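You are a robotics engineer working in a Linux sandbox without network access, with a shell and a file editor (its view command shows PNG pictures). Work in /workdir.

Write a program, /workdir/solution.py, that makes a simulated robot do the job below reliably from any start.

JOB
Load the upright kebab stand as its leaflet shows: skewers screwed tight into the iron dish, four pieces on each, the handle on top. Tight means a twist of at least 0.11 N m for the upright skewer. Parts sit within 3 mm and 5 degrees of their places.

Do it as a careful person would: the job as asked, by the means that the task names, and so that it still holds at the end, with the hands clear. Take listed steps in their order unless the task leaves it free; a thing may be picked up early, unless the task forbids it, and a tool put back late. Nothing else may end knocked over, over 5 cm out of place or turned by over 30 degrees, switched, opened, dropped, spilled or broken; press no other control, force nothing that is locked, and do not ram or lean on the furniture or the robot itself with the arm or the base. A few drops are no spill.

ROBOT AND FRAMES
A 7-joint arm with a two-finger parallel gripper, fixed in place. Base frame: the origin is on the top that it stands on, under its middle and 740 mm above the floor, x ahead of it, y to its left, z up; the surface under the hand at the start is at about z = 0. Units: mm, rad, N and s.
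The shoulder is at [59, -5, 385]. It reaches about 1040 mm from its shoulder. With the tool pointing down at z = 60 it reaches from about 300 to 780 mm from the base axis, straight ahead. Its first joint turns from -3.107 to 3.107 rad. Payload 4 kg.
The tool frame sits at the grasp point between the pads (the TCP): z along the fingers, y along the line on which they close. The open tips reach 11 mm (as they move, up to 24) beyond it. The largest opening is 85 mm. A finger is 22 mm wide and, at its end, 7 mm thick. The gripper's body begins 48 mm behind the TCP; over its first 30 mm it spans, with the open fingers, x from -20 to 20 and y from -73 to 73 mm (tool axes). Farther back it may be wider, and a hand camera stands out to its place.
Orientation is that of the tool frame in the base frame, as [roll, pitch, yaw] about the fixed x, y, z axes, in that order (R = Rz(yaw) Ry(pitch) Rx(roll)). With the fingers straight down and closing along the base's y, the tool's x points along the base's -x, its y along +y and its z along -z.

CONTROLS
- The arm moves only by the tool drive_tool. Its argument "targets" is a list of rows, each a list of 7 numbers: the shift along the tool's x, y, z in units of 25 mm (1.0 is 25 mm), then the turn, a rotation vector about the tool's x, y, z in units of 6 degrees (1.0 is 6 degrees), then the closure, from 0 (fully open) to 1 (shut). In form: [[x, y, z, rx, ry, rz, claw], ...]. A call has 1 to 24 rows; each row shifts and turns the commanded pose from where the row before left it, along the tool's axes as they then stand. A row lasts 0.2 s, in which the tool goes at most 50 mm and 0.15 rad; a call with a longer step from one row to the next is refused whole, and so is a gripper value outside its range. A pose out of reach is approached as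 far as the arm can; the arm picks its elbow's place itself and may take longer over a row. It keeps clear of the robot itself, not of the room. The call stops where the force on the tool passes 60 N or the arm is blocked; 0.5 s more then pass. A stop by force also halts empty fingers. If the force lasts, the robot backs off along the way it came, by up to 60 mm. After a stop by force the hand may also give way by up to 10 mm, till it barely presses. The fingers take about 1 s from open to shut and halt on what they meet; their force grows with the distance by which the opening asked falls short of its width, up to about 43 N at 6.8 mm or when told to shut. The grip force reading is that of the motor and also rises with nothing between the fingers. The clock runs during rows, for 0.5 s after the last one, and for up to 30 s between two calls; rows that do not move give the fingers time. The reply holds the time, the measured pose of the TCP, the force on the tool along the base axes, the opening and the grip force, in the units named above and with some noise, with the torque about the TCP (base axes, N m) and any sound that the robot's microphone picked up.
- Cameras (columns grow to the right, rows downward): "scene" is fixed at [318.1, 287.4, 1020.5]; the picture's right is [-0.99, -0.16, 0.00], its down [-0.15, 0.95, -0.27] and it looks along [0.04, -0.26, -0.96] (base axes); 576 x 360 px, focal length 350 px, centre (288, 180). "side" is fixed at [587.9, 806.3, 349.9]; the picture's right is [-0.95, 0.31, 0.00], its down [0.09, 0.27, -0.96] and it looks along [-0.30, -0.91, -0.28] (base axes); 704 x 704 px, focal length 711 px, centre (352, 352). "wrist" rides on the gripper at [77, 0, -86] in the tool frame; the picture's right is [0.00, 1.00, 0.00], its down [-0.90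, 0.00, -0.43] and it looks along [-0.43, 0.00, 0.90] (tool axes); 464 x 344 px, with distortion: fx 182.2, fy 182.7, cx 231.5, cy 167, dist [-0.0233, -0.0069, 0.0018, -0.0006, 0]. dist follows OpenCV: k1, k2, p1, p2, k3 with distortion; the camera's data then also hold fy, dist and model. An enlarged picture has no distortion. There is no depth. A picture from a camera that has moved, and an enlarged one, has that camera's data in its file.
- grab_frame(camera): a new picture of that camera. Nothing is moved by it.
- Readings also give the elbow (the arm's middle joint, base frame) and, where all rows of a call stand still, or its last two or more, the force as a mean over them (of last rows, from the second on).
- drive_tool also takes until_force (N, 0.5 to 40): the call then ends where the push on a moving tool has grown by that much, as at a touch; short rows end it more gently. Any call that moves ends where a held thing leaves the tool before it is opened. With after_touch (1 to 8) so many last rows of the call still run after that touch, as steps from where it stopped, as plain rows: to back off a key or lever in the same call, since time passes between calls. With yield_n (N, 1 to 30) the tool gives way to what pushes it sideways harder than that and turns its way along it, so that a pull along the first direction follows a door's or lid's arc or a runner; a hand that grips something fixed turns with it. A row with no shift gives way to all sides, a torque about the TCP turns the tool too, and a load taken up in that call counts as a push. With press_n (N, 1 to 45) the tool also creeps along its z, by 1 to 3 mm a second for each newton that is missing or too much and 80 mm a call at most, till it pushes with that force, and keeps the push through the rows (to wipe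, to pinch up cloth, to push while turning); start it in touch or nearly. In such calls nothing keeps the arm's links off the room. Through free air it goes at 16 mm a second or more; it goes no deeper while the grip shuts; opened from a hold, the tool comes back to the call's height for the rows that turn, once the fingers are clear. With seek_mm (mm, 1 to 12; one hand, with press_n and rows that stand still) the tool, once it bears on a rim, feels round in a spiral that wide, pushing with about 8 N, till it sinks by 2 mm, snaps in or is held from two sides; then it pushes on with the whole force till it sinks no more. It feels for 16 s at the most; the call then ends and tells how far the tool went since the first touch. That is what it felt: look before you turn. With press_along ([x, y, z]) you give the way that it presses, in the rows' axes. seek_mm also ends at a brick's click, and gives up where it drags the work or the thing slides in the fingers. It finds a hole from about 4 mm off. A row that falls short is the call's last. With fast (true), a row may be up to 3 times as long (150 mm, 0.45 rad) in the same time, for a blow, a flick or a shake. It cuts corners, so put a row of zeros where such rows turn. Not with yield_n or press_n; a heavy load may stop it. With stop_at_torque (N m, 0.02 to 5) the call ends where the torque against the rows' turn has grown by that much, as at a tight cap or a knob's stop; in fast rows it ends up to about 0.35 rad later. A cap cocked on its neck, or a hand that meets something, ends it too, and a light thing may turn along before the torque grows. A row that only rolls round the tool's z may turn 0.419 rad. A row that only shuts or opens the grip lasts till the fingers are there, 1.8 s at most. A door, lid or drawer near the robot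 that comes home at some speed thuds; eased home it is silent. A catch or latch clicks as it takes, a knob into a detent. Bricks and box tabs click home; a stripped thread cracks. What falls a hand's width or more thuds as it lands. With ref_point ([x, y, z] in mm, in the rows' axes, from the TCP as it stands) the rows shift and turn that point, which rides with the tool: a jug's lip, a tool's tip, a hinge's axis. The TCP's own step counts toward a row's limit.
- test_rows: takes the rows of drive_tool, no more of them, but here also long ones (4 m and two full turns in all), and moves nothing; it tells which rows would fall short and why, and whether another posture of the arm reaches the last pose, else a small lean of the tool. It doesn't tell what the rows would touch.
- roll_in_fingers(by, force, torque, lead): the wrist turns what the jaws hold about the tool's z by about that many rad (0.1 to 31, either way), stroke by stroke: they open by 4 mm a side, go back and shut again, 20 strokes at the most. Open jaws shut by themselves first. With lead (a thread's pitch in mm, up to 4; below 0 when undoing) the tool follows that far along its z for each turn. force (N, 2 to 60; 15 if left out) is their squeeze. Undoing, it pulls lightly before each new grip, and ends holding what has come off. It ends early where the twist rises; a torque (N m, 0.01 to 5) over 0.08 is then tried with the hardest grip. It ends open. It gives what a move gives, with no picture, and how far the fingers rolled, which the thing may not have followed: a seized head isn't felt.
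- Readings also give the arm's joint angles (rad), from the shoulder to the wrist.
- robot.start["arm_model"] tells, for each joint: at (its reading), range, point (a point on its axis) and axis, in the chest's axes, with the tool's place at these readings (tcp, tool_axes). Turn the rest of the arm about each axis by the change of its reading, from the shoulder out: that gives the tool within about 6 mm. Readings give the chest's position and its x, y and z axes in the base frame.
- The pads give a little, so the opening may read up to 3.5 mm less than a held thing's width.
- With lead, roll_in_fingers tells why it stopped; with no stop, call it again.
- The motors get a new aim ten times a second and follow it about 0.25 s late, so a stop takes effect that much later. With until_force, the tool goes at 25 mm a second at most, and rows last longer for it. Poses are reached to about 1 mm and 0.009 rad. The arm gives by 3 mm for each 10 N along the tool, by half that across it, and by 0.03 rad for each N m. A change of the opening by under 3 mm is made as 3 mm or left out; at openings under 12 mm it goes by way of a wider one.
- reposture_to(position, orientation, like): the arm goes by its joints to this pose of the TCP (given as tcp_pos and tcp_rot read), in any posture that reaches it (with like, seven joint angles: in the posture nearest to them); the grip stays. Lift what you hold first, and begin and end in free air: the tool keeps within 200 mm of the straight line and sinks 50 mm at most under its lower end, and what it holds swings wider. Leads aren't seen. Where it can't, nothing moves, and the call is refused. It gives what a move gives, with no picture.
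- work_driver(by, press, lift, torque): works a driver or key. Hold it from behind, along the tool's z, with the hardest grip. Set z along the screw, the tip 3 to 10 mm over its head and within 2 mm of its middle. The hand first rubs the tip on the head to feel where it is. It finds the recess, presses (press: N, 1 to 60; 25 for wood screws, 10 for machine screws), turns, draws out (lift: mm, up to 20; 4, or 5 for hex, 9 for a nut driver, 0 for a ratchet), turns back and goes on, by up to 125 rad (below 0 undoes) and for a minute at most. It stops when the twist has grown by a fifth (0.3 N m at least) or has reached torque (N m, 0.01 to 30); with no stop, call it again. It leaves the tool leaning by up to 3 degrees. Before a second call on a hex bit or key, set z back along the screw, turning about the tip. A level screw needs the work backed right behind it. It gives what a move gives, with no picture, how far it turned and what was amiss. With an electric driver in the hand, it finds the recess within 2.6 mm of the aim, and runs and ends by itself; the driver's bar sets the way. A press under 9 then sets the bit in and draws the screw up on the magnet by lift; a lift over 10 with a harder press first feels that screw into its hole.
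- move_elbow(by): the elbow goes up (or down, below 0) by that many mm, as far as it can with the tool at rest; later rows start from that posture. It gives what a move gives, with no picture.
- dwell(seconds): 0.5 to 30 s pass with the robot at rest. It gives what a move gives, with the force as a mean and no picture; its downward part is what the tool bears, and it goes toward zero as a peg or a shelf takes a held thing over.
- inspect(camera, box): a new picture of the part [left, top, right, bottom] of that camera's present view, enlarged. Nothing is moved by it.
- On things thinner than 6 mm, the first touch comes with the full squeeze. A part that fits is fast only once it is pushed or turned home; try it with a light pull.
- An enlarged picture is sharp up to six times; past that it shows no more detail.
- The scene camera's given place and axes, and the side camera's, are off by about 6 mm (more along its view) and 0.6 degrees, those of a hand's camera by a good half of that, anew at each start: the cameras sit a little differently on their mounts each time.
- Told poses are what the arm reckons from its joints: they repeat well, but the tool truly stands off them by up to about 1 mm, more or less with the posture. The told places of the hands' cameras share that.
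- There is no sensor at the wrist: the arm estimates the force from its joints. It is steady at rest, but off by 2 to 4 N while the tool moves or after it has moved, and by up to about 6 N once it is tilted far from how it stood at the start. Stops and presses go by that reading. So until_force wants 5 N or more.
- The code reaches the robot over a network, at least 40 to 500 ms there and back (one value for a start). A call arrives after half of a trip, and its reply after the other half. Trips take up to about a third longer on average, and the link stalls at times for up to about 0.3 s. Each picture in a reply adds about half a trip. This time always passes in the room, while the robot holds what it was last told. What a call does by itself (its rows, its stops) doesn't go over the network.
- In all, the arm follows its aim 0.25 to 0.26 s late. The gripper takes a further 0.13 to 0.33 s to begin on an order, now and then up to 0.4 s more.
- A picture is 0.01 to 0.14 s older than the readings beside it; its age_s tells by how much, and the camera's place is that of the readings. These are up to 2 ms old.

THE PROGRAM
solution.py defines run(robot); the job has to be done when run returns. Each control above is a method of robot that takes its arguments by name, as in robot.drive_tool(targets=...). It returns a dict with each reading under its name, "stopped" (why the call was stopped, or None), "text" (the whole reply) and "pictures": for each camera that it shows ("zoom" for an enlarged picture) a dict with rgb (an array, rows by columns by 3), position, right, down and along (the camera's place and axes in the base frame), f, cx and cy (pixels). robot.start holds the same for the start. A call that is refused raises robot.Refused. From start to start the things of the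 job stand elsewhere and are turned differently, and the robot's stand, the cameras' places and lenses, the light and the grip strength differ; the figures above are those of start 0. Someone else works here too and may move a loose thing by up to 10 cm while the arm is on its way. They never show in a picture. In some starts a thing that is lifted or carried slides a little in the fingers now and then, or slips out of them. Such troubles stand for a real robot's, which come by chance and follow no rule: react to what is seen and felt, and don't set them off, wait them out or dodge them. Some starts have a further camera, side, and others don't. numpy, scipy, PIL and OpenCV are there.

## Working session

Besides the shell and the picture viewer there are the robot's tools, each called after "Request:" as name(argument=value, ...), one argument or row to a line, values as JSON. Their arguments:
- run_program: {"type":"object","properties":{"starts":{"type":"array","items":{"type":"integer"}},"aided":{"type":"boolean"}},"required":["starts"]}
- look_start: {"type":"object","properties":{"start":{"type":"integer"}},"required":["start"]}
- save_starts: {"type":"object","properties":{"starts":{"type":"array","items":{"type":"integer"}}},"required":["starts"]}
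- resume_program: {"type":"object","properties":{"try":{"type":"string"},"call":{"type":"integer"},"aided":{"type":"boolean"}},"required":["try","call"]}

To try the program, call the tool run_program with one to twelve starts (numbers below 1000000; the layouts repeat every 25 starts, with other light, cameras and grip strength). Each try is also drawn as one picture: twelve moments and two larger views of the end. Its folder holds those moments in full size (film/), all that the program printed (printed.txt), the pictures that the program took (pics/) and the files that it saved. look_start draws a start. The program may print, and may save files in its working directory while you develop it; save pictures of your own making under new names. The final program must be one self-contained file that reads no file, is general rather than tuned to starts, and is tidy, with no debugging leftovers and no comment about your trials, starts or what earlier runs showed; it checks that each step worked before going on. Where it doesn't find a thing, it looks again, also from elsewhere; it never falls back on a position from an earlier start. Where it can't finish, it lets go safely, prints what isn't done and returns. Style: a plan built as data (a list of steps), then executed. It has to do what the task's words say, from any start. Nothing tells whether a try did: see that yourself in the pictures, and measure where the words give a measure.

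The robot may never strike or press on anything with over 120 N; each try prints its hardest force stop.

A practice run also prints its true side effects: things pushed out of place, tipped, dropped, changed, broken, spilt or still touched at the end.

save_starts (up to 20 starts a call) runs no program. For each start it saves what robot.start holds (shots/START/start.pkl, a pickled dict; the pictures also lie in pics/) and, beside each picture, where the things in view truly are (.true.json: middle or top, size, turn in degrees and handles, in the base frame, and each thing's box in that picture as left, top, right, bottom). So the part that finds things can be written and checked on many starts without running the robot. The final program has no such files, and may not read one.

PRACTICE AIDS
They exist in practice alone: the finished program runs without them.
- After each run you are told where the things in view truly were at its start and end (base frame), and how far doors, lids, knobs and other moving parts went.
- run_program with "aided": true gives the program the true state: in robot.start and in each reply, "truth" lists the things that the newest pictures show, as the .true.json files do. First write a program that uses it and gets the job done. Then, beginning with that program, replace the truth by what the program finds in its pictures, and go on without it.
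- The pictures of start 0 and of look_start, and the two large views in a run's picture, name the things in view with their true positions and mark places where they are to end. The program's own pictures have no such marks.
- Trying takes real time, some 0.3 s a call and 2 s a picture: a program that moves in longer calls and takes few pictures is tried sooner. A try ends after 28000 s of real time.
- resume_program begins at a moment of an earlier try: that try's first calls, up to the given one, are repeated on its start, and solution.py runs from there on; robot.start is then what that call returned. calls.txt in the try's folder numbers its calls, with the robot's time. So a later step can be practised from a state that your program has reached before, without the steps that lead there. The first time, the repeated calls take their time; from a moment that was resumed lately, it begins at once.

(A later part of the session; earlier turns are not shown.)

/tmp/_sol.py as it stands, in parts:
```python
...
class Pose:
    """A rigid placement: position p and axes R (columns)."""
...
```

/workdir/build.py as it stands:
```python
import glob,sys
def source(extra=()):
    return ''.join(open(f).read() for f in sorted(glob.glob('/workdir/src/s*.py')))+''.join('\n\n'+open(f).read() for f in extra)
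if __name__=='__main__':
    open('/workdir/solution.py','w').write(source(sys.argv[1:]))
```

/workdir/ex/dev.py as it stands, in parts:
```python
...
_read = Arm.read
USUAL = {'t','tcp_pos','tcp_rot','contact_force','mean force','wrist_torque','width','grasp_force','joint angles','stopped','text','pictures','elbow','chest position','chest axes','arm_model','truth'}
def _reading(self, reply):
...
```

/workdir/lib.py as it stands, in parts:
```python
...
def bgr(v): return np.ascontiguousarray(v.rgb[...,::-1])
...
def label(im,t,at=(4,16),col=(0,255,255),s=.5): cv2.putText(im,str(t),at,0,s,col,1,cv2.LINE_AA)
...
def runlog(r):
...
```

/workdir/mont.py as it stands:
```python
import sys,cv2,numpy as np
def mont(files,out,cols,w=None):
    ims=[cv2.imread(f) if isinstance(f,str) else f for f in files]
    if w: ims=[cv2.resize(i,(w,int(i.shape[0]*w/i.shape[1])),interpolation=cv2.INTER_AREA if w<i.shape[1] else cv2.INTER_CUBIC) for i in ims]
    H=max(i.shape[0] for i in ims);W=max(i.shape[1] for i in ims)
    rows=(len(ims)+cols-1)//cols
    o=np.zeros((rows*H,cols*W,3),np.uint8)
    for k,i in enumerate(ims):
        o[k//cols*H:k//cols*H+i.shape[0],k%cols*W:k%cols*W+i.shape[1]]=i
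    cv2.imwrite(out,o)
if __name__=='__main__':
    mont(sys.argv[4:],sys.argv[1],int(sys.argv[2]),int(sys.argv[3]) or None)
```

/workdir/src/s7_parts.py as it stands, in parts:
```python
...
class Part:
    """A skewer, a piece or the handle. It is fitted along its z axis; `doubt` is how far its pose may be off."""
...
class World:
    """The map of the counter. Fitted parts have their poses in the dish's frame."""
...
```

```bash
cd /workdir
for s in 201 212; do echo == $s; grep -n -E "STOP|EXTRA|TROUBLE" runs/021_start$s/log.txt | cut -c1-220 | head -24; done; for s in 203 204 206 208 210 211 213 222; do echo == $s; grep -E "STOP|EXTRA" runs/021_start$s/log.txt | cut -c1-200 | head; done
```

```text
== 201
2:1 EXTRA {"joints allow a turn about the tool's z of": [2.618, -5.585]} []
3:2 EXTRA {"joints allow a turn about the tool's z of": [3.142, -2.967]} []
4:3 EXTRA {"joints allow a turn about the tool's z of": [2.967, -3.142]} []
5:4 EXTRA {"joints allow a turn about the tool's z of": [4.363, -2.967]} []
7:6 EXTRA {"joints allow a turn about the tool's z of": [2.793, -4.363]} []
8:7 EXTRA {"joints allow a turn about the tool's z of": [4.538, -2.618]} []
9:8 EXTRA {"joints allow a turn about the tool's z of": [5.934, -1.222]} []
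10:9 EXTRA {"joints allow a turn about the tool's z of": [6.109, -1.396]} []
11:10 EXTRA {"joints allow a turn about the tool's z of": [4.538, -2.967]} []
12:11 EXTRA {"joints allow a turn about the tool's z of": [2.967, -4.538]} []
13:12 EXTRA {"joints allow a turn about the tool's z of": [1.396, -6.109]} []
16:15 EXTRA {"joints allow a turn about the tool's z of": [1.571, -5.934]} []
17:16 EXTRA {"joints allow a turn about the tool's z of": [3.142, -4.363]} []
18:17 EXTRA {"joints allow a turn about the tool's z of": [4.712, -2.793]} []
21:20 EXTRA {"joints allow a turn about the tool's z of": [4.363, -2.094]} []
22:21 EXTRA {"joints allow a turn about the tool's z of": [3.316, -3.142]} []
23:22 EXTRA {"joints allow a turn about the tool's z of": [2.269, -4.189]} []
26:25 EXTRA {"joints allow a turn about the tool's z of": [2.269, -4.189]} []
27:26 EXTRA {"joints allow a turn about the tool's z of": [3.316, -3.316]} []
28:27 EXTRA {"joints allow a turn about the tool's z of": [3.316, -3.316]} []
29:28 EXTRA {"joints allow a turn about the tool's z of": [3.316, -3.316]} []
31:30 EXTRA {"joints allow a turn about the tool's z of": [3.316, -3.316]} []
32:31 EXTRA {"joints allow a turn about the tool's z of": [3.316, -3.84]} []
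35:34 EXTRA {"joints allow a turn about the tool's z of": [3.316, -3.84]} []
== 212
2:1 EXTRA {"joints allow a turn about the tool's z of": [0.0, -2.443], 'stops so far': 1, 'stopped in row 2': "the arm was blocked (arm near the robot's body); the commanded pose is now the measured one"} []
3:2 STOP stopped in row 2: the arm was blocked (arm near the robot's body); the commanded pose is now the measured one
4:3 TROUBLE the hand did not arrive (stopped in row 2: the arm was blocked (arm near the robot's body); the commanded pose is now the measured one)
5:4 EXTRA {"joints allow a turn about the tool's z of": [0.0, -2.443], 'stops so far': 1} []
7:6 EXTRA {"joints allow a turn about the tool's z of": [0.0, -2.443], 'stops so far': 2, 'stopped in row 2': "the arm was blocked (arm near the robot's body); the commanded pose is now the measured one"} []
8:7 STOP stopped in row 2: the arm was blocked (arm near the robot's body); the commanded pose is now the measured one
9:8 TROUBLE the hand did not arrive (stopped in row 2: the arm was blocked (arm near the robot's body); the commanded pose is now the measured one)
10:9 EXTRA {"joints allow a turn about the tool's z of": [0.0, -2.443], 'stops so far': 2} []
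12:11 EXTRA {"joints allow a turn about the tool's z of": [3.142, -2.967], 'stops so far': 2} []
13:12 EXTRA {"joints allow a turn about the tool's z of": [2.967, -3.142], 'stops so far': 2} []
14:13 EXTRA {"joints allow a turn about the tool's z of": [4.363, -2.967], 'stops so far': 2} []
16:15 EXTRA {"joints allow a turn about the tool's z of": [3.665, -5.236], 'stops so far': 2} []
17:16 EXTRA {"joints allow a turn about the tool's z of": [5.411, -3.491], 'stops so far': 2} []
18:17 EXTRA {"joints allow a turn about the tool's z of": [6.283, -2.094], 'stops so far': 2} []
19:18 EXTRA {"joints allow a turn about the tool's z of": [6.283, -1.92], 'stops so far': 2} []
20:19 EXTRA {"joints allow a turn about the tool's z of": [5.061, -3.491], 'stops so far': 2} []
21:20 EXTRA {"joints allow a turn about the tool's z of": [3.491, -5.061], 'stops so far': 2} []
22:21 EXTRA {"joints allow a turn about the tool's z of": [1.92, -6.283], 'stops so far': 2} []
25:24 EXTRA {'stops so far': 2} []
26:25 EXTRA {"joints allow a turn about the tool's z of": [2.269, -5.411], 'stops so far': 2} []
27:26 EXTRA {"joints allow a turn about the tool's z of": [3.84, -3.84], 'stops so far': 2} []
28:27 EXTRA {"joints allow a turn about the tool's z of": [5.411, -2.269], 'stops so far': 2} []
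31:30 EXTRA {'stops so far': 2} []
32:31 EXTRA {"joints allow a turn about the tool's z of": [5.411, -3.316], 'stops so far': 2} []
== 203
1 EXTRA {"joints allow a turn about the tool's z of": [3.142, -2.967]} []
2 EXTRA {"joints allow a turn about the tool's z of": [3.142, -2.967]} []
3 EXTRA {"joints allow a turn about the tool's z of": [4.363, -2.967]} []
5 EXTRA {"joints allow a turn about the tool's z of": [3.665, -5.236]} []
6 EXTRA {"joints allow a turn about the tool's z of": [5.411, -3.491]} []
7 EXTRA {"joints allow a turn about the tool's z of": [6.283, -2.094]} []
8 EXTRA {"joints allow a turn about the tool's z of": [6.283, -1.92]} []
9 EXTRA {"joints allow a turn about the tool's z of": [5.061, -3.491]} []
10 EXTRA {"joints allow a turn about the tool's z of": [3.491, -5.061]} []
11 EXTRA {"joints allow a turn about the tool's z of": [1.92, -6.283]} []
== 204
1 EXTRA {"joints allow a turn about the tool's z of": [2.967, -4.363]} []
2 EXTRA {"joints allow a turn about the tool's z of": [2.967, -4.363]} []
3 EXTRA {"joints allow a turn about the tool's z of": [2.967, -2.967]} []
5 EXTRA {"joints allow a turn about the tool's z of": [3.665, -5.236]} []
6 EXTRA {"joints allow a turn about the tool's z of": [5.411, -3.491]} []
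7 EXTRA {"joints allow a turn about the tool's z of": [6.283, -2.094]} []
8 EXTRA {"joints allow a turn about the tool's z of": [6.283, -1.92]} []
9 EXTRA {"joints allow a turn about the tool's z of": [5.061, -3.491]} []
10 EXTRA {"joints allow a turn about the tool's z of": [3.491, -5.061]} []
11 EXTRA {"joints allow a turn about the tool's z of": [1.92, -6.283]} []
== 206
1 EXTRA {"joints allow a turn about the tool's z of": [2.967, -4.363]} []
2 EXTRA {"joints allow a turn about the tool's z of": [2.967, -4.363]} []
3 EXTRA {"joints allow a turn about the tool's z of": [3.142, -3.142]} []
5 EXTRA {"joints allow a turn about the tool's z of": [2.618, -4.363]} []
6 EXTRA {"joints allow a turn about the tool's z of": [4.189, -2.618]} []
7 EXTRA {"joints allow a turn about the tool's z of": [5.76, -1.222]} []
8 EXTRA {"joints allow a turn about the tool's z of": [5.934, -1.222]} []
9 EXTRA {"joints allow a turn about the tool's z of": [4.363, -2.793]} []
10 EXTRA {"joints allow a turn about the tool's z of": [2.793, -4.363]} []
11 EXTRA {"joints allow a turn about the tool's z of": [1.222, -5.934]} []
== 208
1 EXTRA {"joints allow a turn about the tool's z of": [5.236, -2.269]} []
2 EXTRA {"joints allow a turn about the tool's z of": [3.142, -2.967]} []
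3 EXTRA {"joints allow a turn about the tool's z of": [3.142, -2.967]} []
4 EXTRA {"joints allow a turn about the tool's z of": [4.363, -2.967]} []
6 EXTRA {"joints allow a turn about the tool's z of": [3.665, -5.236]} []
7 EXTRA {"joints allow a turn about the tool's z of": [5.236, -3.491]} []
8 EXTRA {"joints allow a turn about the tool's z of": [6.283, -2.094]} []
9 EXTRA {"joints allow a turn about the tool's z of": [6.283, -1.92]} []
10 EXTRA {"joints allow a turn about the tool's z of": [5.061, -3.491]} []
11 EXTRA {"joints allow a turn about the tool's z of": [3.491, -5.061]} []
== 210
1 EXTRA {"joints allow a turn about the tool's z of": [2.967, -3.142]} []
2 EXTRA {"joints allow a turn about the tool's z of": [2.967, -4.363]} []
3 EXTRA {"joints allow a turn about the tool's z of": [3.142, -2.967]} []
5 EXTRA {"joints allow a turn about the tool's z of": [2.269, -5.585]} []
6 EXTRA {"joints allow a turn about the tool's z of": [4.014, -3.84]} []
7 EXTRA {"joints allow a turn about the tool's z of": [5.411, -2.443]} []
8 EXTRA {"joints allow a turn about the tool's z of": [6.283, -2.094]} []
9 EXTRA {"joints allow a turn about the tool's z of": [5.236, -3.665]} []
10 EXTRA {"joints allow a turn about the tool's z of": [3.665, -5.236]} []
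11 EXTRA {"joints allow a turn about the tool's z of": [2.094, -6.283]} []
== 211
1 EXTRA {"joints allow a turn about the tool's z of": [5.236, -2.094]} []
2 EXTRA {"joints allow a turn about the tool's z of": [3.142, -2.967]} []
3 EXTRA {"joints allow a turn about the tool's z of": [3.142, -2.967]} []
4 EXTRA {"joints allow a turn about the tool's z of": [4.363, -2.967]} []
6 EXTRA {"joints allow a turn about the tool's z of": [3.665, -5.236]} []
7 EXTRA {"joints allow a turn about the tool's z of": [5.411, -3.665]} []
8 EXTRA {"joints allow a turn about the tool's z of": [6.283, -2.094]} []
9 EXTRA {"joints allow a turn about the tool's z of": [6.283, -1.92]} []
10 EXTRA {"joints allow a turn about the tool's z of": [5.236, -3.491]} []
11 EXTRA {"joints allow a turn about the tool's z of": [3.665, -5.061]} []
== 213
1 EXTRA {"joints allow a turn about the tool's z of": [6.283, -0.873]} []
2 EXTRA {"joints allow a turn about the tool's z of": [2.967, -3.142]} []
3 EXTRA {"joints allow a turn about the tool's z of": [2.967, -3.142]} []
4 EXTRA {"joints allow a turn about the tool's z of": [3.142, -2.967]} []
6 EXTRA {"joints allow a turn about the tool's z of": [2.443, -5.411]} []
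7 EXTRA {"joints allow a turn about the tool's z of": [4.189, -3.665]} []
8 EXTRA {"joints allow a turn about the tool's z of": [5.585, -2.269]} []
9 EXTRA {"joints allow a turn about the tool's z of": [6.283, -1.92]} []
10 EXTRA {"joints allow a turn about the tool's z of": [5.236, -3.491]} []
11 EXTRA {"joints allow a turn about the tool's z of": [3.665, -5.061]} []
== 222
1 EXTRA {"joints allow a turn about the tool's z of": [3.142, -2.967]} []
2 EXTRA {"joints allow a turn about the tool's z of": [2.967, -3.142]} []
3 EXTRA {"joints allow a turn about the tool's z of": [4.363, -2.967]} []
5 EXTRA {"joints allow a turn about the tool's z of": [2.793, -4.363]} []
6 EXTRA {"joints allow a turn about the tool's z of": [4.538, -2.618]} []
7 EXTRA {"joints allow a turn about the tool's z of": [5.934, -1.222]} []
8 EXTRA {"joints allow a turn about the tool's z of": [6.109, -1.222]} []
9 EXTRA {"joints allow a turn about the tool's z of": [4.538, -2.793]} []
10 EXTRA {"joints allow a turn about the tool's z of": [2.967, -4.363]} []
11 EXTRA {"joints allow a turn about the tool's z of": [1.396, -5.934]} []
```

```bash
cd /workdir && for s in 201 203 204 206 208 210 211 212 213 222; do echo -n "$s: "; grep -h pinch runs/021_start$s/log.txt | awk '{if ($5==1) printf " | lean %d arc %d: ", $3,$4; printf "%s/%s ", $6,$7}'; echo; done; cat runs/021_start221/log.txt | head; cat runs/021_start221/calls.txt; cat runs/021_start205/log.txt | cut -c1-200
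```

```text
201:  | lean 37 arc 40: 0.07/-0.24 0.20/-0.34 0.16/-0.33 0.10/-1.14 0.06/-4.86  | lean 37 arc 40: 0.11/0.30 0.18/-0.07 0.03/0.15 0.21/-3.33  | lean 33 arc 40: 0.13/-0.76 0.39/-0.85 0.09/-0.57 0.13/-0.72 0.20/0.58 0.09/-0.16 0.40/-1.79 
203:  | lean 37 arc 40: 0.03/0.31 -0.03/0.40 0.08/0.50 0.09/0.46 0.06/-0.04 0.28/-1.84 0.34/-2.89  | lean 37 arc 40: 0.12/0.43 0.11/0.45 -0.05/0.47 0.31/0.31 -0.05/0.45 0.02/0.17 0.21/0.21 0.26/-1.10  | lean 37 arc 40: 0.01/0.05 0.35/-0.09 0.13/-0.11 0.26/-0.11 
204:  | lean 37 arc 40: 0.02/-0.72 0.02/-1.22 0.15/-3.40  | lean 37 arc 40: 0.21/-0.87 0.14/0.19 0.20/-0.23  | lean 37 arc 40: 0.11/0.23 0.05/0.29 0.09/0.29 0.15/-0.23 0.22/-0.61 0.25/-0.39 
206:  | lean 37 arc 40: 0.11/-0.39 0.12/0.31 0.10/0.47 0.37/-7.14  | lean 37 arc 40: 0.15/0.81 0.03/1.53 0.20/0.67 0.36/-0.22  | lean 37 arc 40: 0.10/-0.83 0.16/-0.51 0.34/-0.88 0.47/-5.47 
208:  | lean 37 arc 40: 0.25/-0.23 0.13/0.16 0.23/-0.39  | lean 37 arc 40: 0.19/-1.06 0.16/-0.85 0.27/-0.68  | lean 37 arc 40: 0.20/-0.14 0.09/0.08 0.17/0.16 
210:  | lean 37 arc 40: 0.10/0.00 0.23/0.15 0.20/-0.04  | lean 37 arc 40: 0.04/0.30 0.17/0.38 0.36/-1.02 0.31/-6.67  | lean 37 arc 40: 0.32/-0.15 0.20/-0.38 
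211:  | lean 37 arc 40: -0.12/-0.06 0.03/-0.10 0.19/-0.16 0.17/-0.29 0.09/-0.46 0.04/-0.55 0.35/-0.51 0.47/-4.93  | lean 37 arc 40: 0.03/0.10 0.52/0.24 0.18/0.58  | lean 37 arc 40: -0.01/0.22 0.38/0.31 0.17/-0.23 0.10/0.81 0.19/-0.24 0.35/-0.47 
212:  | lean 37 arc 40: 0.26/0.34 0.07/0.24 0.25/-0.03  | lean 37 arc 40: 0.11/-0.20 0.11/-0.20 0.20/0.02 -0.06/-0.48 0.30/-2.11  | lean 37 arc 40: 0.16/0.04 0.01/-0.24 0.38/-0.60 0.20/-1.86 
213:  | lean 37 arc 40: 0.12/-0.48 0.24/-0.73 0.14/-0.95 0.36/-2.13  | lean 37 arc 40: 0.11/-0.92 0.10/-1.47 0.19/-1.58 0.24/-3.43  | lean 37 arc 40: 0.03/-0.10 0.32/-0.73 0.05/-0.93 0.11/-0.46 0.08/-0.24 0.46/-1.04 0.16/-3.74 
222:  | lean 37 arc 40: 0.11/0.18 0.17/-0.71 0.31/-2.08  | lean 37 arc 32: 0.14/-0.62 0.20/-0.82 0.10/-0.50 0.27/-2.65  | lean 37 arc 40: 0.19/-0.65 0.27/-2.15 
0 STEP find the dish, the leaflet, the rack and the slate 0.00
1 EXTRA {"joints allow a turn about the tool's z of": [6.283, -0.873]} []
2 TROUBLE the dish, the leaflet, the rack or the slate is not in sight
3 EXTRA {"joints allow a turn about the tool's z of": [0.0, -6.283]} []
4 STEP find the dish, the leaflet, the rack and the slate 21.80
5 TROUBLE the dish, the leaflet, the rack or the slate is not in sight
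6 EXTRA {"joints allow a turn about the tool's z of": [0.0, -6.283]} []
7 STEP find the dish, the leaflet, the rack and the slate 24.20
8 TROUBLE the dish, the leaflet, the rack or the slate is not in sight
9 EXTRA {"joints allow a turn about the tool's z of": [0.0, -6.283]} []
1 0.2 s grab_frame
2 2.8 s drive_tool
3 19.9 s reposture_to
4 21.8 s drive_tool
5 22.0 s grab_frame
6 24.2 s drive_tool
7 24.4 s grab_frame
8 26.4 s drive_tool
9 26.7 s grab_frame
10 28.7 s drive_tool
0 STEP find the dish, the leaflet, the rack and the slate 0.00
1 EXTRA {"joints allow a turn about the tool's z of": [2.967, -3.142]} []
2 EXTRA {"joints allow a turn about the tool's z of": [2.967, -4.363]} []
3 EXTRA {"joints allow a turn about the tool's z of": [3.142, -2.967]} []
4 STEP calibrate the hand camera on the dish 17.10
5 EXTRA {"joints allow a turn about the tool's z of": [2.269, -5.585]} []
6 EXTRA {"joints allow a turn about the tool's z of": [4.014, -3.84]} []
7 EXTRA {"joints allow a turn about the tool's z of": [5.411, -2.443]} []
8 EXTRA {"joints allow a turn about the tool's z of": [6.283, -2.094]} []
9 EXTRA {"joints allow a turn about the tool's z of": [5.236, -3.665]} []
10 EXTRA {"joints allow a turn about the tool's z of": [3.665, -5.236]} []
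11 EXTRA {"joints allow a turn about the tool's z of": [2.094, -6.283]} []
12 calibrate 0.43 [ 218.51 -213.95    0.17] 37.93 [-0.28  2.83  3.95] [ 0.12 -0.5  -0.21]
13 TROUBLE the dish does not fit its pictures
14 EXTRA {"joints allow a turn about the tool's z of": [2.443, -6.283]} []
15 STEP calibrate the hand camera on the dish 54.80
16 EXTRA {"joints allow a turn about the tool's z of": [2.269, -5.585]} []
17 EXTRA {"joints allow a turn about the tool's z of": [4.014, -3.84]} []
18 EXTRA {"joints allow a turn about the tool's z of": [5.411, -2.443]} []
19 EXTRA {"joints allow a turn about the tool's z of": [6.283, -2.094]} []
20 EXTRA {"joints allow a turn about the tool's z of": [5.236, -3.665]} []
21 EXTRA {"joints allow a turn about the tool's z of": [3.665, -5.236]} []
22 EXTRA {"joints allow a turn about the tool's z of": [2.094, -6.283]} []
23 calibrate 0.39 [ 216.2  -216.1     0.14] 38.01 [1.55 0.15 2.95] [ 0.   -0.49 -0.26]
24 TROUBLE the dish does not fit its pictures
25 EXTRA {"joints allow a turn about the tool's z of": [2.443, -6.283]} []
26 STEP calibrate the hand camera on the dish 95.50
27 EXTRA {"joints allow a turn about the tool's z of": [2.269, -5.585]} []
28 EXTRA {"joints allow a turn about the tool's z of": [4.014, -3.84]} []
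29 EXTRA {"joints allow a turn about the tool's z of": [5.411, -2.443]} []
30 EXTRA {"joints allow a turn about the tool's z of": [6.283, -2.094]} []
31 EXTRA {"joints allow a turn about the tool's z of": [5.236, -3.665]} []
32 EXTRA {"joints allow a turn about the tool's z of": [3.665, -5.236]} []
33 EXTRA {"joints allow a turn about the tool's z of": [2.094, -6.283]} []
34 calibrate 0.39 [ 216.47 -215.91    0.17] 37.99 [1.86 0.22 2.86] [-0.01 -0.6  -0.31]
35 TROUBLE the dish does not fit its pictures
36 EXTRA {"joints allow a turn about the tool's z of": [2.443, -6.283]} []
37 STEP calibrate the hand camera on the dish 136.30
38 EXTRA {"joints allow a turn about the tool's z of": [2.269, -5.585]} []
39 EXTRA {"joints allow a turn about the tool's z of": [4.014, -3.84]} []
40 EXTRA {"joints allow a turn about the tool's z of": [5.411, -2.443]} []
41 EXTRA {"joints allow a turn about the tool's z of": [6.283, -2.094]} []
42 EXTRA {"joints allow a turn about the tool's z of": [5.236, -3.665]} []
43 EXTRA {"joints allow a turn about the tool's z of": [3.665, -5.236]} []
44 EXTRA {"joints allow a turn about the tool's z of": [2.094, -6.283]} []
45 calibrate 0.39 [ 216.35 -216.      0.16] 38.01 [1.9  0.02 3.06] [-0.05 -0.59 -0.32]
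46 TROUBLE the dish does not fit its pictures
47 EXTRA {"joints allow a turn about the tool's z of": [2.443, -6.283]} []
```

```bash
cd /workdir && sed -i "s/'arm_model','truth'}/'arm_model','truth','stops so far',\"joints allow a turn about the tool's z of\"}/" ex/dev.py && for f in runs/021_*/log.txt; do sed -i -E "s/\"joints allow a turn about the tool's z of\": \[[^]]*\],? ?//; s/'stops so far': [0-9]+,? ?//" $f; sed -i '/EXTRA {} \[\]/d' $f; done; for s in 201 212; do echo == $s; grep -E "STOP|EXTRA|TROUBLE" runs/021_start$s/log.txt | cut -c1-170 | head -12; done; for s in 203 204 206 208 210 211 213 222; do echo == $s; grep -E "STOP|EXTRA" runs/021_start$s/log.txt | grep -v "changed by as much" | cut -c1-170 | head -5; done
```

```text
== 201
41 EXTRA {'stopped in row 9': "the force on the tool changed by as much as was asked; the commanded pose now lies on the row's line, as far along as []
137 EXTRA {'stopped in row 9': "the force on the tool changed by as much as was asked; the commanded pose now lies on the row's line, as far along a []
139 EXTRA {'stopped in row 4': "the force on the tool changed by as much as was asked; the commanded pose now lies on the row's line, as far along a []
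232 TROUBLE the skewer has shifted in the fingers
236 EXTRA {'stops so far': '1, the hardest at 71 N', 'stopped in row 2': 'the force on the tool passed its limit at 71 N (the readings are from afte []
237 STOP stopped in row 2: the force on the tool passed its limit at 71 N (the readings are from after the stop); the commanded pose is now the measured one
238 EXTRA {'stops so far': '1, the hardest at 71 N'} []
239 EXTRA {'stops so far': '2, the hardest at 71 N', 'stopped in row 3': 'the force on the tool passed its limit at 67 N (the readings are from afte []
240 STOP stopped in row 3: the force on the tool passed its limit at 67 N (the readings are from after the stop); the commanded pose is now the measured one
241 EXTRA {'stops so far': '2, the hardest at 71 N'} []
242 EXTRA {'stops so far': '3, the hardest at 71 N', 'stopped in row 3': 'the force on the tool passed its limit at 68 N (the readings are from afte []
243 STOP stopped in row 3: the force on the tool passed its limit at 68 N (the readings are from after the stop); the commanded pose is now the measured one
== 212
1 EXTRA {'stopped in row 2': "the arm was blocked (arm near the robot's body); the commanded pose is now the measured one"} []
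2 STOP stopped in row 2: the arm was blocked (arm near the robot's body); the commanded pose is now the measured one
3 TROUBLE the hand did not arrive (stopped in row 2: the arm was blocked (arm near the robot's body); the commanded pose is now the measured one)
6 EXTRA {'stopped in row 2': "the arm was blocked (arm near the robot's body); the commanded pose is now the measured one"} []
7 STOP stopped in row 2: the arm was blocked (arm near the robot's body); the commanded pose is now the measured one
8 TROUBLE the hand did not arrive (stopped in row 2: the arm was blocked (arm near the robot's body); the commanded pose is now the measured one)
51 TROUBLE the skewer met no stud
75 EXTRA {'stopped in row 8': "the force on the tool changed by as much as was asked; the commanded pose now lies on the row's l []
77 EXTRA {'stopped in row 4': "the force on the tool changed by as much as was asked; the commanded pose now lies on the row's l []
161 EXTRA {'stopped in row 9': "the force on the tool changed by as much as was asked; the commanded pose now lies on the row's l []
163 EXTRA {'stopped in row 3': "the force on the tool changed by as much as was asked; the commanded pose now lies on the row's l []
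268 EXTRA {'stops so far': '3, the hardest at 76 N', 'stopped in row 2': 'the force on the tool passed its limit at 76 N (the readings are from afte []
== 203
== 204
391 EXTRA {'stopped in row 3': 'the held thing left the tool; the commanded pose is now the measured one'} []
392 STOP stopped in row 3: the held thing left the tool; the commanded pose is now the measured one
505 EXTRA {'stopped in row 3': 'the held thing left the tool; the commanded pose is now the measured one'} []
506 STOP stopped in row 3: the held thing left the tool; the commanded pose is now the measured one
582 EXTRA {'stopped in row 3': 'the held thing left the tool; the commanded pose is now the measured one'} []
== 206
310 EXTRA {'stopped in row 3': 'the held thing left the tool; the commanded pose is now the measured one'} []
311 STOP stopped in row 3: the held thing left the tool; the commanded pose is now the measured one
353 EXTRA {'stopped in row 3': 'the held thing left the tool; the commanded pose is now the measured one'} []
354 STOP stopped in row 3: the held thing left the tool; the commanded pose is now the measured one
356 EXTRA {'stopped in row 6': 'the held thing left the tool; the commanded pose is now the measured one'} []
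== 208
397 EXTRA {'stopped in row 3': 'the held thing left the tool; the commanded pose is now the measured one'} []
398 STOP stopped in row 3: the held thing left the tool; the commanded pose is now the measured one
== 210
499 EXTRA {'stopped in row 7': 'the held thing left the tool; the commanded pose is now the measured one'} []
500 STOP stopped in row 7: the held thing left the tool; the commanded pose is now the measured one
== 211
== 213
362 EXTRA {'stopped in row 6': 'the held thing left the tool; the commanded pose is now the measured one'} []
363 STOP stopped in row 6: the held thing left the tool; the commanded pose is now the measured one
408 EXTRA {'stopped in row 12': 'the held thing left the tool; the commanded pose is now the measured one'} []
409 STOP stopped in row 12: the held thing left the tool; the commanded pose is now the measured one
453 EXTRA {'heard': 'thud', 'stopped in row 6': 'the held thing left the tool; the commanded pose is now the measured one'} ['heard: thud']
== 222
```

```bash
cd /workdir && sed -i -E '/EXTRA/{/heard/!d}' runs/021_*/log.txt; awk '$1>=215 && $1<=275' runs/021_start201/log.txt | cut -c1-150; echo; awk '$1>=36 && $1<=80' runs/021_start212/log.txt | cut -c1-150;  awk '$1>=250 && $1<=285' runs/021_start212/log.txt | cut -c1-150
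```

```text
216 STEP stand skewer 3 on its stud 443.20
220 skewer 0.85 [ 602.73 -437.92   14.97] [-2.93  4.29  0.97] 0.12
221 choose skewer (1, 0, 25.0) 
226 take skewer 6.80 30.80 [-0.51  0.44  0.62]
230 stand 0.81 [ 1.01  0.58 -0.34] -0.62
231 held skewer 0.27 [0.03 0.32 0.04] 0.29
232 TROUBLE the skewer has shifted in the fingers
237 STOP stopped in row 2: the force on the tool passed its limit at 71 N (the readings are from after the stop); the commanded pose is now the measur
240 STOP stopped in row 3: the force on the tool passed its limit at 67 N (the readings are from after the stop); the commanded pose is now the measur
243 STOP stopped in row 3: the force on the tool passed its limit at 68 N (the readings are from after the stop); the commanded pose is now the measur
246 felt stopped in row 3: the force on the tool changed by as much a 27.52
248 felt stopped in row 3: the force on the tool changed by as much a 26.91
250 felt stopped in row 3: the force on the tool changed by as much a 27.04
253 STEP stand skewer 3 on its stud 497.80
257 skewer 0.76 [458.99 -38.26  12.87] [2.3  0.4  0.87] 0.14
258 choose skewer (0, 0, 25.0) 
263 take skewer 6.80 31.10 [ 0.66 -0.24  0.13]
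266 stand 0.87 [ 0.05  0.24 -0.22] 0.07
267 held skewer 0.80 [-0.35  0.2   0.01] 0.12
270 felt stopped in row 7: the force on the tool changed by as much a 4.79
272 felt stopped in row 4: the force on the tool changed by as much a 4.79
273 stud [0. 0. 0.] 21.75 [-0.8  1.3  0.7]

42 take skewer 6.70 35.70 [-0.41 -0.14  0.18]
45 stand 0.86 [ 0.35 -0.17 -0.06] 0.09
46 held skewer 0.45 [-0.19  0.34  0.03] 0.32
50 stud [0. 0. 0.] 17.97 [-3.2 -2.8 23.3]
51 TROUBLE the skewer met no stud
59 STEP stand skewer 1 on its stud 125.90
63 skewer 0.88 [216.94 423.78  12.05] [-2.56 -0.99  0.05] 0.12
64 choose skewer (0, 0, 25.0) 
69 take skewer 6.70 35.40 [-0.02  0.45 -0.09]
72 stand 0.88 [-7.71 -3.25  0.03] -0.10
73 held skewer 0.81 [ 0.11  0.82 -0.09] 0.35
76 felt stopped in row 8: the force on the tool changed by as much a 6.64
78 felt stopped in row 4: the force on the tool changed by as much a 6.64
79 stud [0. 0. 0.] 23.64 [-0.9  1.   0.7]
250 STEP stand skewer 3 on its stud 460.40
254 skewer 0.91 [231.45  58.52  13.59] [-0.29 -1.24 -0.41] 0.09
255 choose skewer (22, 18, 25.0) 
262 take skewer 6.70 35.70 [ 0.45 -0.21 -0.2 ]
265 stand 0.85 [-0.62 -0.5   0.05] -0.53
266 held skewer 0.37 [-0.04  0.37 -0.14] 0.31
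269 STOP stopped in row 2: the force on the tool passed its limit at 76 N (the readings are from after the stop); the commanded pose is now the measur
272 STOP stopped in row 2: the force on the tool passed its limit at 77 N (the readings are from after the stop); the commanded pose is now the measur
275 STOP stopped in row 2: the force on the tool passed its limit at 73 N (the readings are from after the stop); the commanded pose is now the measur
278 felt stopped in row 4: the force on the tool changed by as much a 29.22
280 felt stopped in row 4: the force on the tool changed by as much a 29.22
281 stud [0. 0. 0.] 46.08 [-2.9  1.1  6. ]
285 STOP stopped in row 2: the force on the tool passed its limit at 73 N (the readings are from after the stop); the commanded pose is now the measur
```

```bash
cd /workdir && cat >> lib.py <<'E'

def mkworld(W):
    w=World()
    for k,v in W['fixed'].items(): setattr(w,k,v and Pose(*v))
    w.loose=[Part(n,Pose(*p),d) for n,p,d in W['loose']]
    w.stacks=[[Part(n,Pose(*p),d) for n,p,d in s] for s in W['stacks']]
    return w
def sheet(ims,cols,out='v/a.png',w=464):
    mont([cv2.resize(i,(w,int(w*.75)),interpolation=cv2.INTER_AREA) for i in ims],out,cols)
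E
cat > t13.py <<'E'
from lib import *
ims=[]
for s in (201,212):
    L=runlog(f'021_start{s}')
    for i,e in enumerate(L['log']):
        if e['tag']=='held skewer' and (e['values'][0]<0.6 or i in(73,267)):
            im=bgr(e['views'][0]); label(im,f"{s} {i} {e['values'][0]:.2f}"); ims.append(im)
L=runlog('021_start208')
for i,e in enumerate(L['log']):
    if e['tag']=='held handle':
        im=bgr(e['views'][0]); label(im,f"208 {i} {e['values'][0]:.2f}"); ims.append(im)
sheet(ims,4,w=400)
E
python t13.py; grep -h "held " runs/021_*/log.txt | grep -v STOP| cut -d' ' -f2- | cut -c1-100 | sort | awk '{printf "%s %s; ", $2,$3}'
```

```text
{'heard': 'thud',; the hand; the hand; stopped in; stopped in; handle 0.26; handle 0.73; handle 0.75; handle 0.76; handle 0.77; handle 0.77; handle 0.77; handle 0.82; handle 0.84; handle 0.90; skewer 0.27; skewer 0.37; skewer 0.45; skewer 0.58; skewer 0.61; skewer 0.66; skewer 0.67; skewer 0.70; skewer 0.71; skewer 0.71; skewer 0.72; skewer 0.72; skewer 0.73; skewer 0.74; skewer 0.74; skewer 0.74; skewer 0.77; skewer 0.77; skewer 0.77; skewer 0.78; skewer 0.79; skewer 0.79; skewer 0.80; skewer 0.81; skewer 0.81; skewer 0.81; skewer 0.82; skewer 0.83; skewer 0.83; skewer 0.85; skewer 0.88; skewer 0.88; skewer 0.89; 
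```

View /workdir/v/a.png

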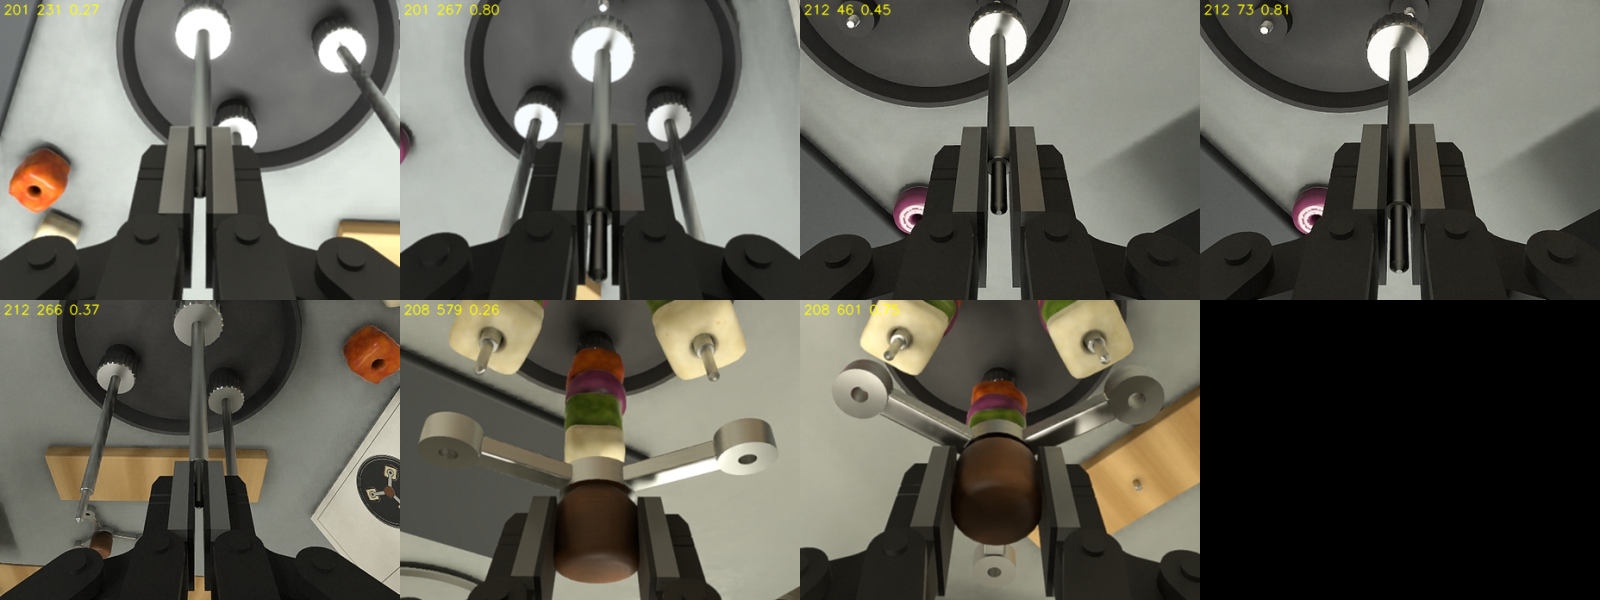

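```bash
cd /workdir && for s in 201 203 204 206 208 210 213; do echo == $s; grep -E " (take|TROUBLE|STOP|EXTRA|choose) " runs/021_start$s/log.txt | grep -v "skewer\|handle" | sed 's/stopped in //; s/; the commanded.*//; s/np.float64//' | grep -B2 -A1 -E "STOP|TROUBLE|EXTRA" | grep -v -e "force on the tool" -e '^--' | cut -c1-90; done
```

```text
== 201
362 choose orange (1, 0, (44.0)) 
409 choose orange (2, 0, (44.0)) 
417 take orange 31.20 3.20 [-0.15  0.1   0.69]
419 STOP row 6: the held thing left the tool
420 TROUBLE the orange did not come up
430 choose orange (2, 0, (44.0)) 
== 203
379 choose orange (4, 0, (44.0)) 
385 take orange 30.10 0.10 [-0.73 -0.18  0.21]
388 TROUBLE the orange is not between the fingers
398 choose orange (2, 0, (44.0)) 
421 choose onion (3, 0, (48.0)) 
426 take onion 34.40 0.50 [ 0.41 -0.11 -0.76]
429 TROUBLE the onion is not between the fingers
436 choose onion (15, -24, (48.0)) 
614 choose paneer (46, -6, (36.0)) 
620 take paneer 29.20 2.80 [-0.16  0.82 -0.88]
644 TROUBLE no paneer piece is in sight
657 TROUBLE no paneer piece is in sight
670 TROUBLE no paneer piece is in sight
682 TROUBLE no paneer piece is in sight
== 204
369 take onion 35.60 2.70 [-0.25  0.25  0.75]
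387 choose onion (5, 0, (48.0)) 
392 STOP row 3: the held thing left the tool
393 take onion 35.10 1.60 [-0.56  0.64 -0.48]
483 take green 30.40 2.70 [-0.66  0.12 -0.69]
501 choose green (5, 0, (43.0)) 
506 STOP row 3: the held thing left the tool
507 take green 30.40 2.90 [0.22 0.05 0.32]
558 take paneer 29.60 2.90 [-0.39  0.24 -0.65]
577 choose paneer (5, 0, (42.0)) 
583 STOP row 3: the held thing left the tool
584 take paneer 37.70 0.00 [-0.81 -0.25 -0.1 ]
587 TROUBLE the paneer is not between the fingers
594 choose paneer (6, 0, (42.0)) 
== 206
306 choose orange (4, 0, (44.0)) 
311 STOP row 3: the held thing left the tool
312 take orange 31.60 3.10 [ 0.03 -0.12 -0.13]
338 take orange 31.60 4.40 [ 0.57 -0.13  0.05]
349 choose orange (1, 0, (44.0)) 
354 STOP row 3: the held thing left the tool
355 take orange 31.60 3.50 [0.65 0.57 0.13]
357 STOP row 6: the held thing left the tool
358 TROUBLE the orange did not come up
366 choose orange (2, 0, (44.0)) 
396 take orange 31.60 3.80 [ 0.16  0.17 -0.58]
414 choose onion (3, 0, (48.0)) 
419 STOP row 3: the held thing left the tool
420 take onion 36.70 0.60 [-0.01 -0.34  0.08]
438 choose onion (3, 0, (48.0)) 
443 STOP row 3: the held thing left the tool
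444 take onion 40.00 0.90 [-0.47 -0.23  0.25]
447 TROUBLE the onion is not between the fingers
454 choose onion (3, 0, (48.0)) 
571 choose paneer (49, 0, (42.0)) 
576 take paneer 28.00 0.20 [-0.06 -0.29 -0.48]
579 TROUBLE the paneer is not between the fingers
586 choose paneer (25, -42, (42.0)) 
591 take paneer 29.70 3.50 [-0.04 -1.05  0.12]
602 choose paneer (4, 0, (42.0)) 
607 STOP row 3: the held thing left the tool
608 take paneer 36.70 0.90 [ 0.25 -0.23 -0.37]
611 TROUBLE the paneer is not between the fingers
618 choose paneer (48, 0, (42.0)) 
623 take paneer 28.00 1.00 [ 0.8  -0.1  -0.38]
626 TROUBLE the paneer is not between the fingers
633 choose paneer (4, 0, (42.0)) 
638 take paneer 28.80 2.00 [-0.43 -0.24  0.56]
640 TROUBLE the paneer did not come up
== 208
372 take onion 34.70 2.60 [ 0.43 -0.19  0.46]
393 choose onion (6, 0, (48.0)) 
398 STOP row 3: the held thing left the tool
399 take onion 41.70 1.20 [ 0.58  0.06 -0.11]
402 TROUBLE the onion is not between the fingers
409 choose onion (6, 0, (48.0)) 
== 210
486 choose green (4, 0, (43.0)) 
491 take green 29.90 4.00 [ 0.48 -0.14 -0.21]
500 STOP row 7: the held thing left the tool
511 choose green (4, 0, (43.0)) 
== 213
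356 choose orange (1, 0, (44.0)) 
361 take orange 31.30 3.00 [ 0.4   0.05 -1.17]
363 STOP row 6: the held thing left the tool
364 TROUBLE the orange did not come up
373 choose orange (3, 0, (44.0)) 
396 choose onion (9, 0, (48.0)) 
401 take onion 35.10 3.50 [ 0.01  0.48 -0.13]
409 STOP row 12: the held thing left the tool
423 choose onion (5, 0, (48.0)) 
446 choose onion (5, 0, (48.0)) 
451 take onion 35.70 3.40 [ 0.05  0.66 -0.53]
453 EXTRA {'heard': 'thud', 'row 6': 'the held thing left the tool
454 STOP row 6: the held thing left the tool
455 TROUBLE the hand did not arrive (row 6: the held thing left the tool
464 choose onion (5, 0, (48.0)) 
537 choose green (44, 6, (43.0)) 
542 take green 29.90 3.30 [-0.47 -0.07  0.04]
545 STOP row 8: the held thing left the tool
546 TROUBLE the hand did not arrive (row 8: the held thing left the tool
555 choose green (5, 0, (43.0)) 
```

```bash
cd /workdir && for k in orange onion green paneer; do echo $k; grep -h " take $k" runs/021_*/log.txt | awk '{print $4"/"$5}' | sort -n | tr '\n' ' '; echo; done
```

```text
orange
30.10/0.10 31.10/2.80 31.10/3.00 31.10/3.30 31.10/4.10 31.10/4.20 31.10/4.30 31.10/4.60 31.20/2.90 31.20/2.90 31.20/3.20 31.20/3.40 31.20/3.70 31.20/3.70 31.20/4.20 31.20/4.20 31.20/4.30 31.20/4.50 31.20/4.60 31.30/3.00 31.30/3.20 31.30/3.40 31.30/3.50 31.30/3.60 31.30/3.70 31.30/4.20 31.60/3.10 31.60/3.50 31.60/3.80 31.60/4.40 31.70/2.10 31.70/2.30 31.70/2.90 31.70/3.10 31.70/3.10 
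onion
34.40/0.50 34.70/2.60 34.70/2.90 35.10/1.60 35.10/2.40 35.10/2.80 35.10/3.50 35.10/4.00 35.20/3.20 35.20/3.70 35.20/3.90 35.20/4.10 35.20/5.20 35.30/2.10 35.30/2.60 35.30/2.70 35.30/2.90 35.30/3.60 35.30/3.60 35.30/3.80 35.50/3.30 35.60/1.40 35.60/2.40 35.60/2.70 35.60/2.70 35.60/3.10 35.60/3.30 35.60/3.50 35.60/3.50 35.60/4.50 35.70/3.30 35.70/3.40 36.70/0.60 40.00/0.90 41.70/1.20 
green
29.90/3.00 29.90/3.10 29.90/3.30 29.90/3.30 29.90/3.50 29.90/3.60 29.90/3.70 29.90/4.00 29.90/4.10 29.90/4.30 30.00/3.00 30.00/3.10 30.00/3.20 30.00/3.50 30.00/3.50 30.00/3.90 30.00/4.20 30.00/4.50 30.00/4.50 30.00/4.50 30.10/2.30 30.10/2.40 30.10/2.80 30.40/1.90 30.40/1.90 30.40/2.00 30.40/2.70 30.40/2.80 30.40/2.80 30.40/2.90 30.40/3.00 30.40/3.20 30.40/3.30 30.50/3.10 30.50/4.00 
paneer
28.00/0.20 28.00/1.00 28.80/2.00 28.80/4.60 29.10/2.30 29.10/2.60 29.10/2.80 29.10/3.00 29.10/3.10 29.10/3.80 29.10/4.00 29.10/4.00 29.20/2.80 29.20/3.80 29.20/4.00 29.20/4.20 29.20/4.40 29.20/4.50 29.30/3.20 29.30/3.40 29.30/3.50 29.30/3.70 29.30/4.30 29.30/4.40 29.50/1.80 29.50/1.90 29.50/2.00 29.60/2.90 29.70/3.50 36.70/0.90 37.70/0.00 
```

```bash
cd /workdir && p() { awk -v a=$2 -v b=$3 '$1>=a && $1<=b' runs/021_start$1/log.txt | sed 's/stopped in //; s/; the commanded.*//; s/np.float64//' | cut -c1-110; echo; }; p 204 570 606; p 206 430 470; p 206 563 642; p 210 486 504; p 213 396 414
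```

```text
570 height paneer 0.58 1005.88
571 STEP thread the paneer piece on skewer 3 1174.10
576 piece paneer [1091, 1210, 1157] 0.16 0.86 [ 530.29 -163.9    22.15] 1.50
577 choose paneer (5, 0, (42.0)) 
583 STOP row 3: the held thing left the tool
584 take paneer 37.70 0.00 [-0.81 -0.25 -0.1 ]
587 TROUBLE the paneer is not between the fingers
589 STEP thread the paneer piece on skewer 3 1217.90
593 piece paneer [1209, 1117, 1086] 0.17 0.90 [ 530.49 -163.84   21.62] 1.50
594 choose paneer (6, 0, (42.0)) 
600 take paneer 29.10 2.30 [ 0.09 -0.19 -0.33]
603 stand 0.93 [-0.39  0.09  0.21] -0.01
604 slip paneer [0.   0.25 0.  ] 0.95 

432 height onion 1.17 1142.11
433 STEP thread the onion piece on skewer 2 843.20
437 piece onion [1055, 1092, 1092] 0.13 0.99 [ 437.8  -135.41    9.58] 1.50
438 choose onion (3, 0, (48.0)) 
443 STOP row 3: the held thing left the tool
444 take onion 40.00 0.90 [-0.47 -0.23  0.25]
447 TROUBLE the onion is not between the fingers
449 STEP thread the onion piece on skewer 2 877.20
453 piece onion [1056, 1089, 1094] 0.13 0.98 [ 437.89 -135.31    9.72] 0.00
454 choose onion (3, 0, (48.0)) 
459 take onion 35.60 4.50 [-0.25  0.32 -0.21]
462 stand 0.77 [-1.38  1.71  0.25] -0.29
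463 slip onion [0. 0. 0.] 0.87 
466 thread [0. 0. 0.] False 109.85 [-3.5  1.6  1. ] 35.60
468 release 15.35

565 height green 0.59 988.83
566 STEP thread the paneer piece on skewer 1 1106.80
570 piece paneer [1052, 1021, 1129] 0.35 0.84 [ 337.72 -401.33   10.68] 3.00
571 choose paneer (49, 0, (42.0)) 
576 take paneer 28.00 0.20 [-0.06 -0.29 -0.48]
579 TROUBLE the paneer is not between the fingers
581 STEP thread the paneer piece on skewer 1 1142.30
585 piece paneer [988, 1198, 931] 0.34 0.91 [ 443.9  -201.25   14.93] 40.42
586 choose paneer (25, -42, (42.0)) 
591 take paneer 29.70 3.50 [-0.04 -1.05  0.12]
601 piece paneer [1018, 1050, 1017] 0.13 0.86 [ 373.23 -252.62   22.49] 3.35
602 choose paneer (4, 0, (42.0)) 
607 STOP row 3: the held thing left the tool
608 take paneer 36.70 0.90 [ 0.25 -0.23 -0.37]
611 TROUBLE the paneer is not between the fingers
613 STEP thread the paneer piece on skewer 1 1214.30
617 piece paneer [1009, 1047, 1173] 0.40 0.84 [ 338.62 -401.34   10.88] 3.00
618 choose paneer (48, 0, (42.0)) 
623 take paneer 28.00 1.00 [ 0.8  -0.1  -0.38]
626 TROUBLE the paneer is not between the fingers
628 STEP thread the paneer piece on skewer 1 1247.40
632 piece paneer [998, 1007, 978] 0.16 0.88 [ 373.41 -252.27   22.42] 4.24
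633 choose paneer (4, 0, (42.0)) 
638 take paneer 28.80 2.00 [-0.43 -0.24  0.56]
640 TROUBLE the paneer did not come up

486 choose green (4, 0, (43.0)) 
491 take green 29.90 4.00 [ 0.48 -0.14 -0.21]
494 stand 0.80 [-1.53  0.01 -0.02] 0.52
495 slip green [ 1.75  0.   -0.  ] 0.86 
498 thread [0. 0. 0.] False 107.21 [-0.3  0.9 -0.1] 29.90
500 STOP row 7: the held thing left the tool
501 felt row 7: the held thing left the tool; the commande 0.83
502 release 2.01

396 choose onion (9, 0, (48.0)) 
401 take onion 35.10 3.50 [ 0.01  0.48 -0.13]
405 stand 0.82 [-0.57  1.39 -0.08] -0.13
406 slip onion [0. 0. 0.] 0.93 
409 STOP row 12: the held thing left the tool
410 felt row 12: the held thing left the tool; the command 12.95
412 thread [0. 0. 0.] False 110.33 [-0.6 -2.4  1.5] 35.10
414 release 16.23
```

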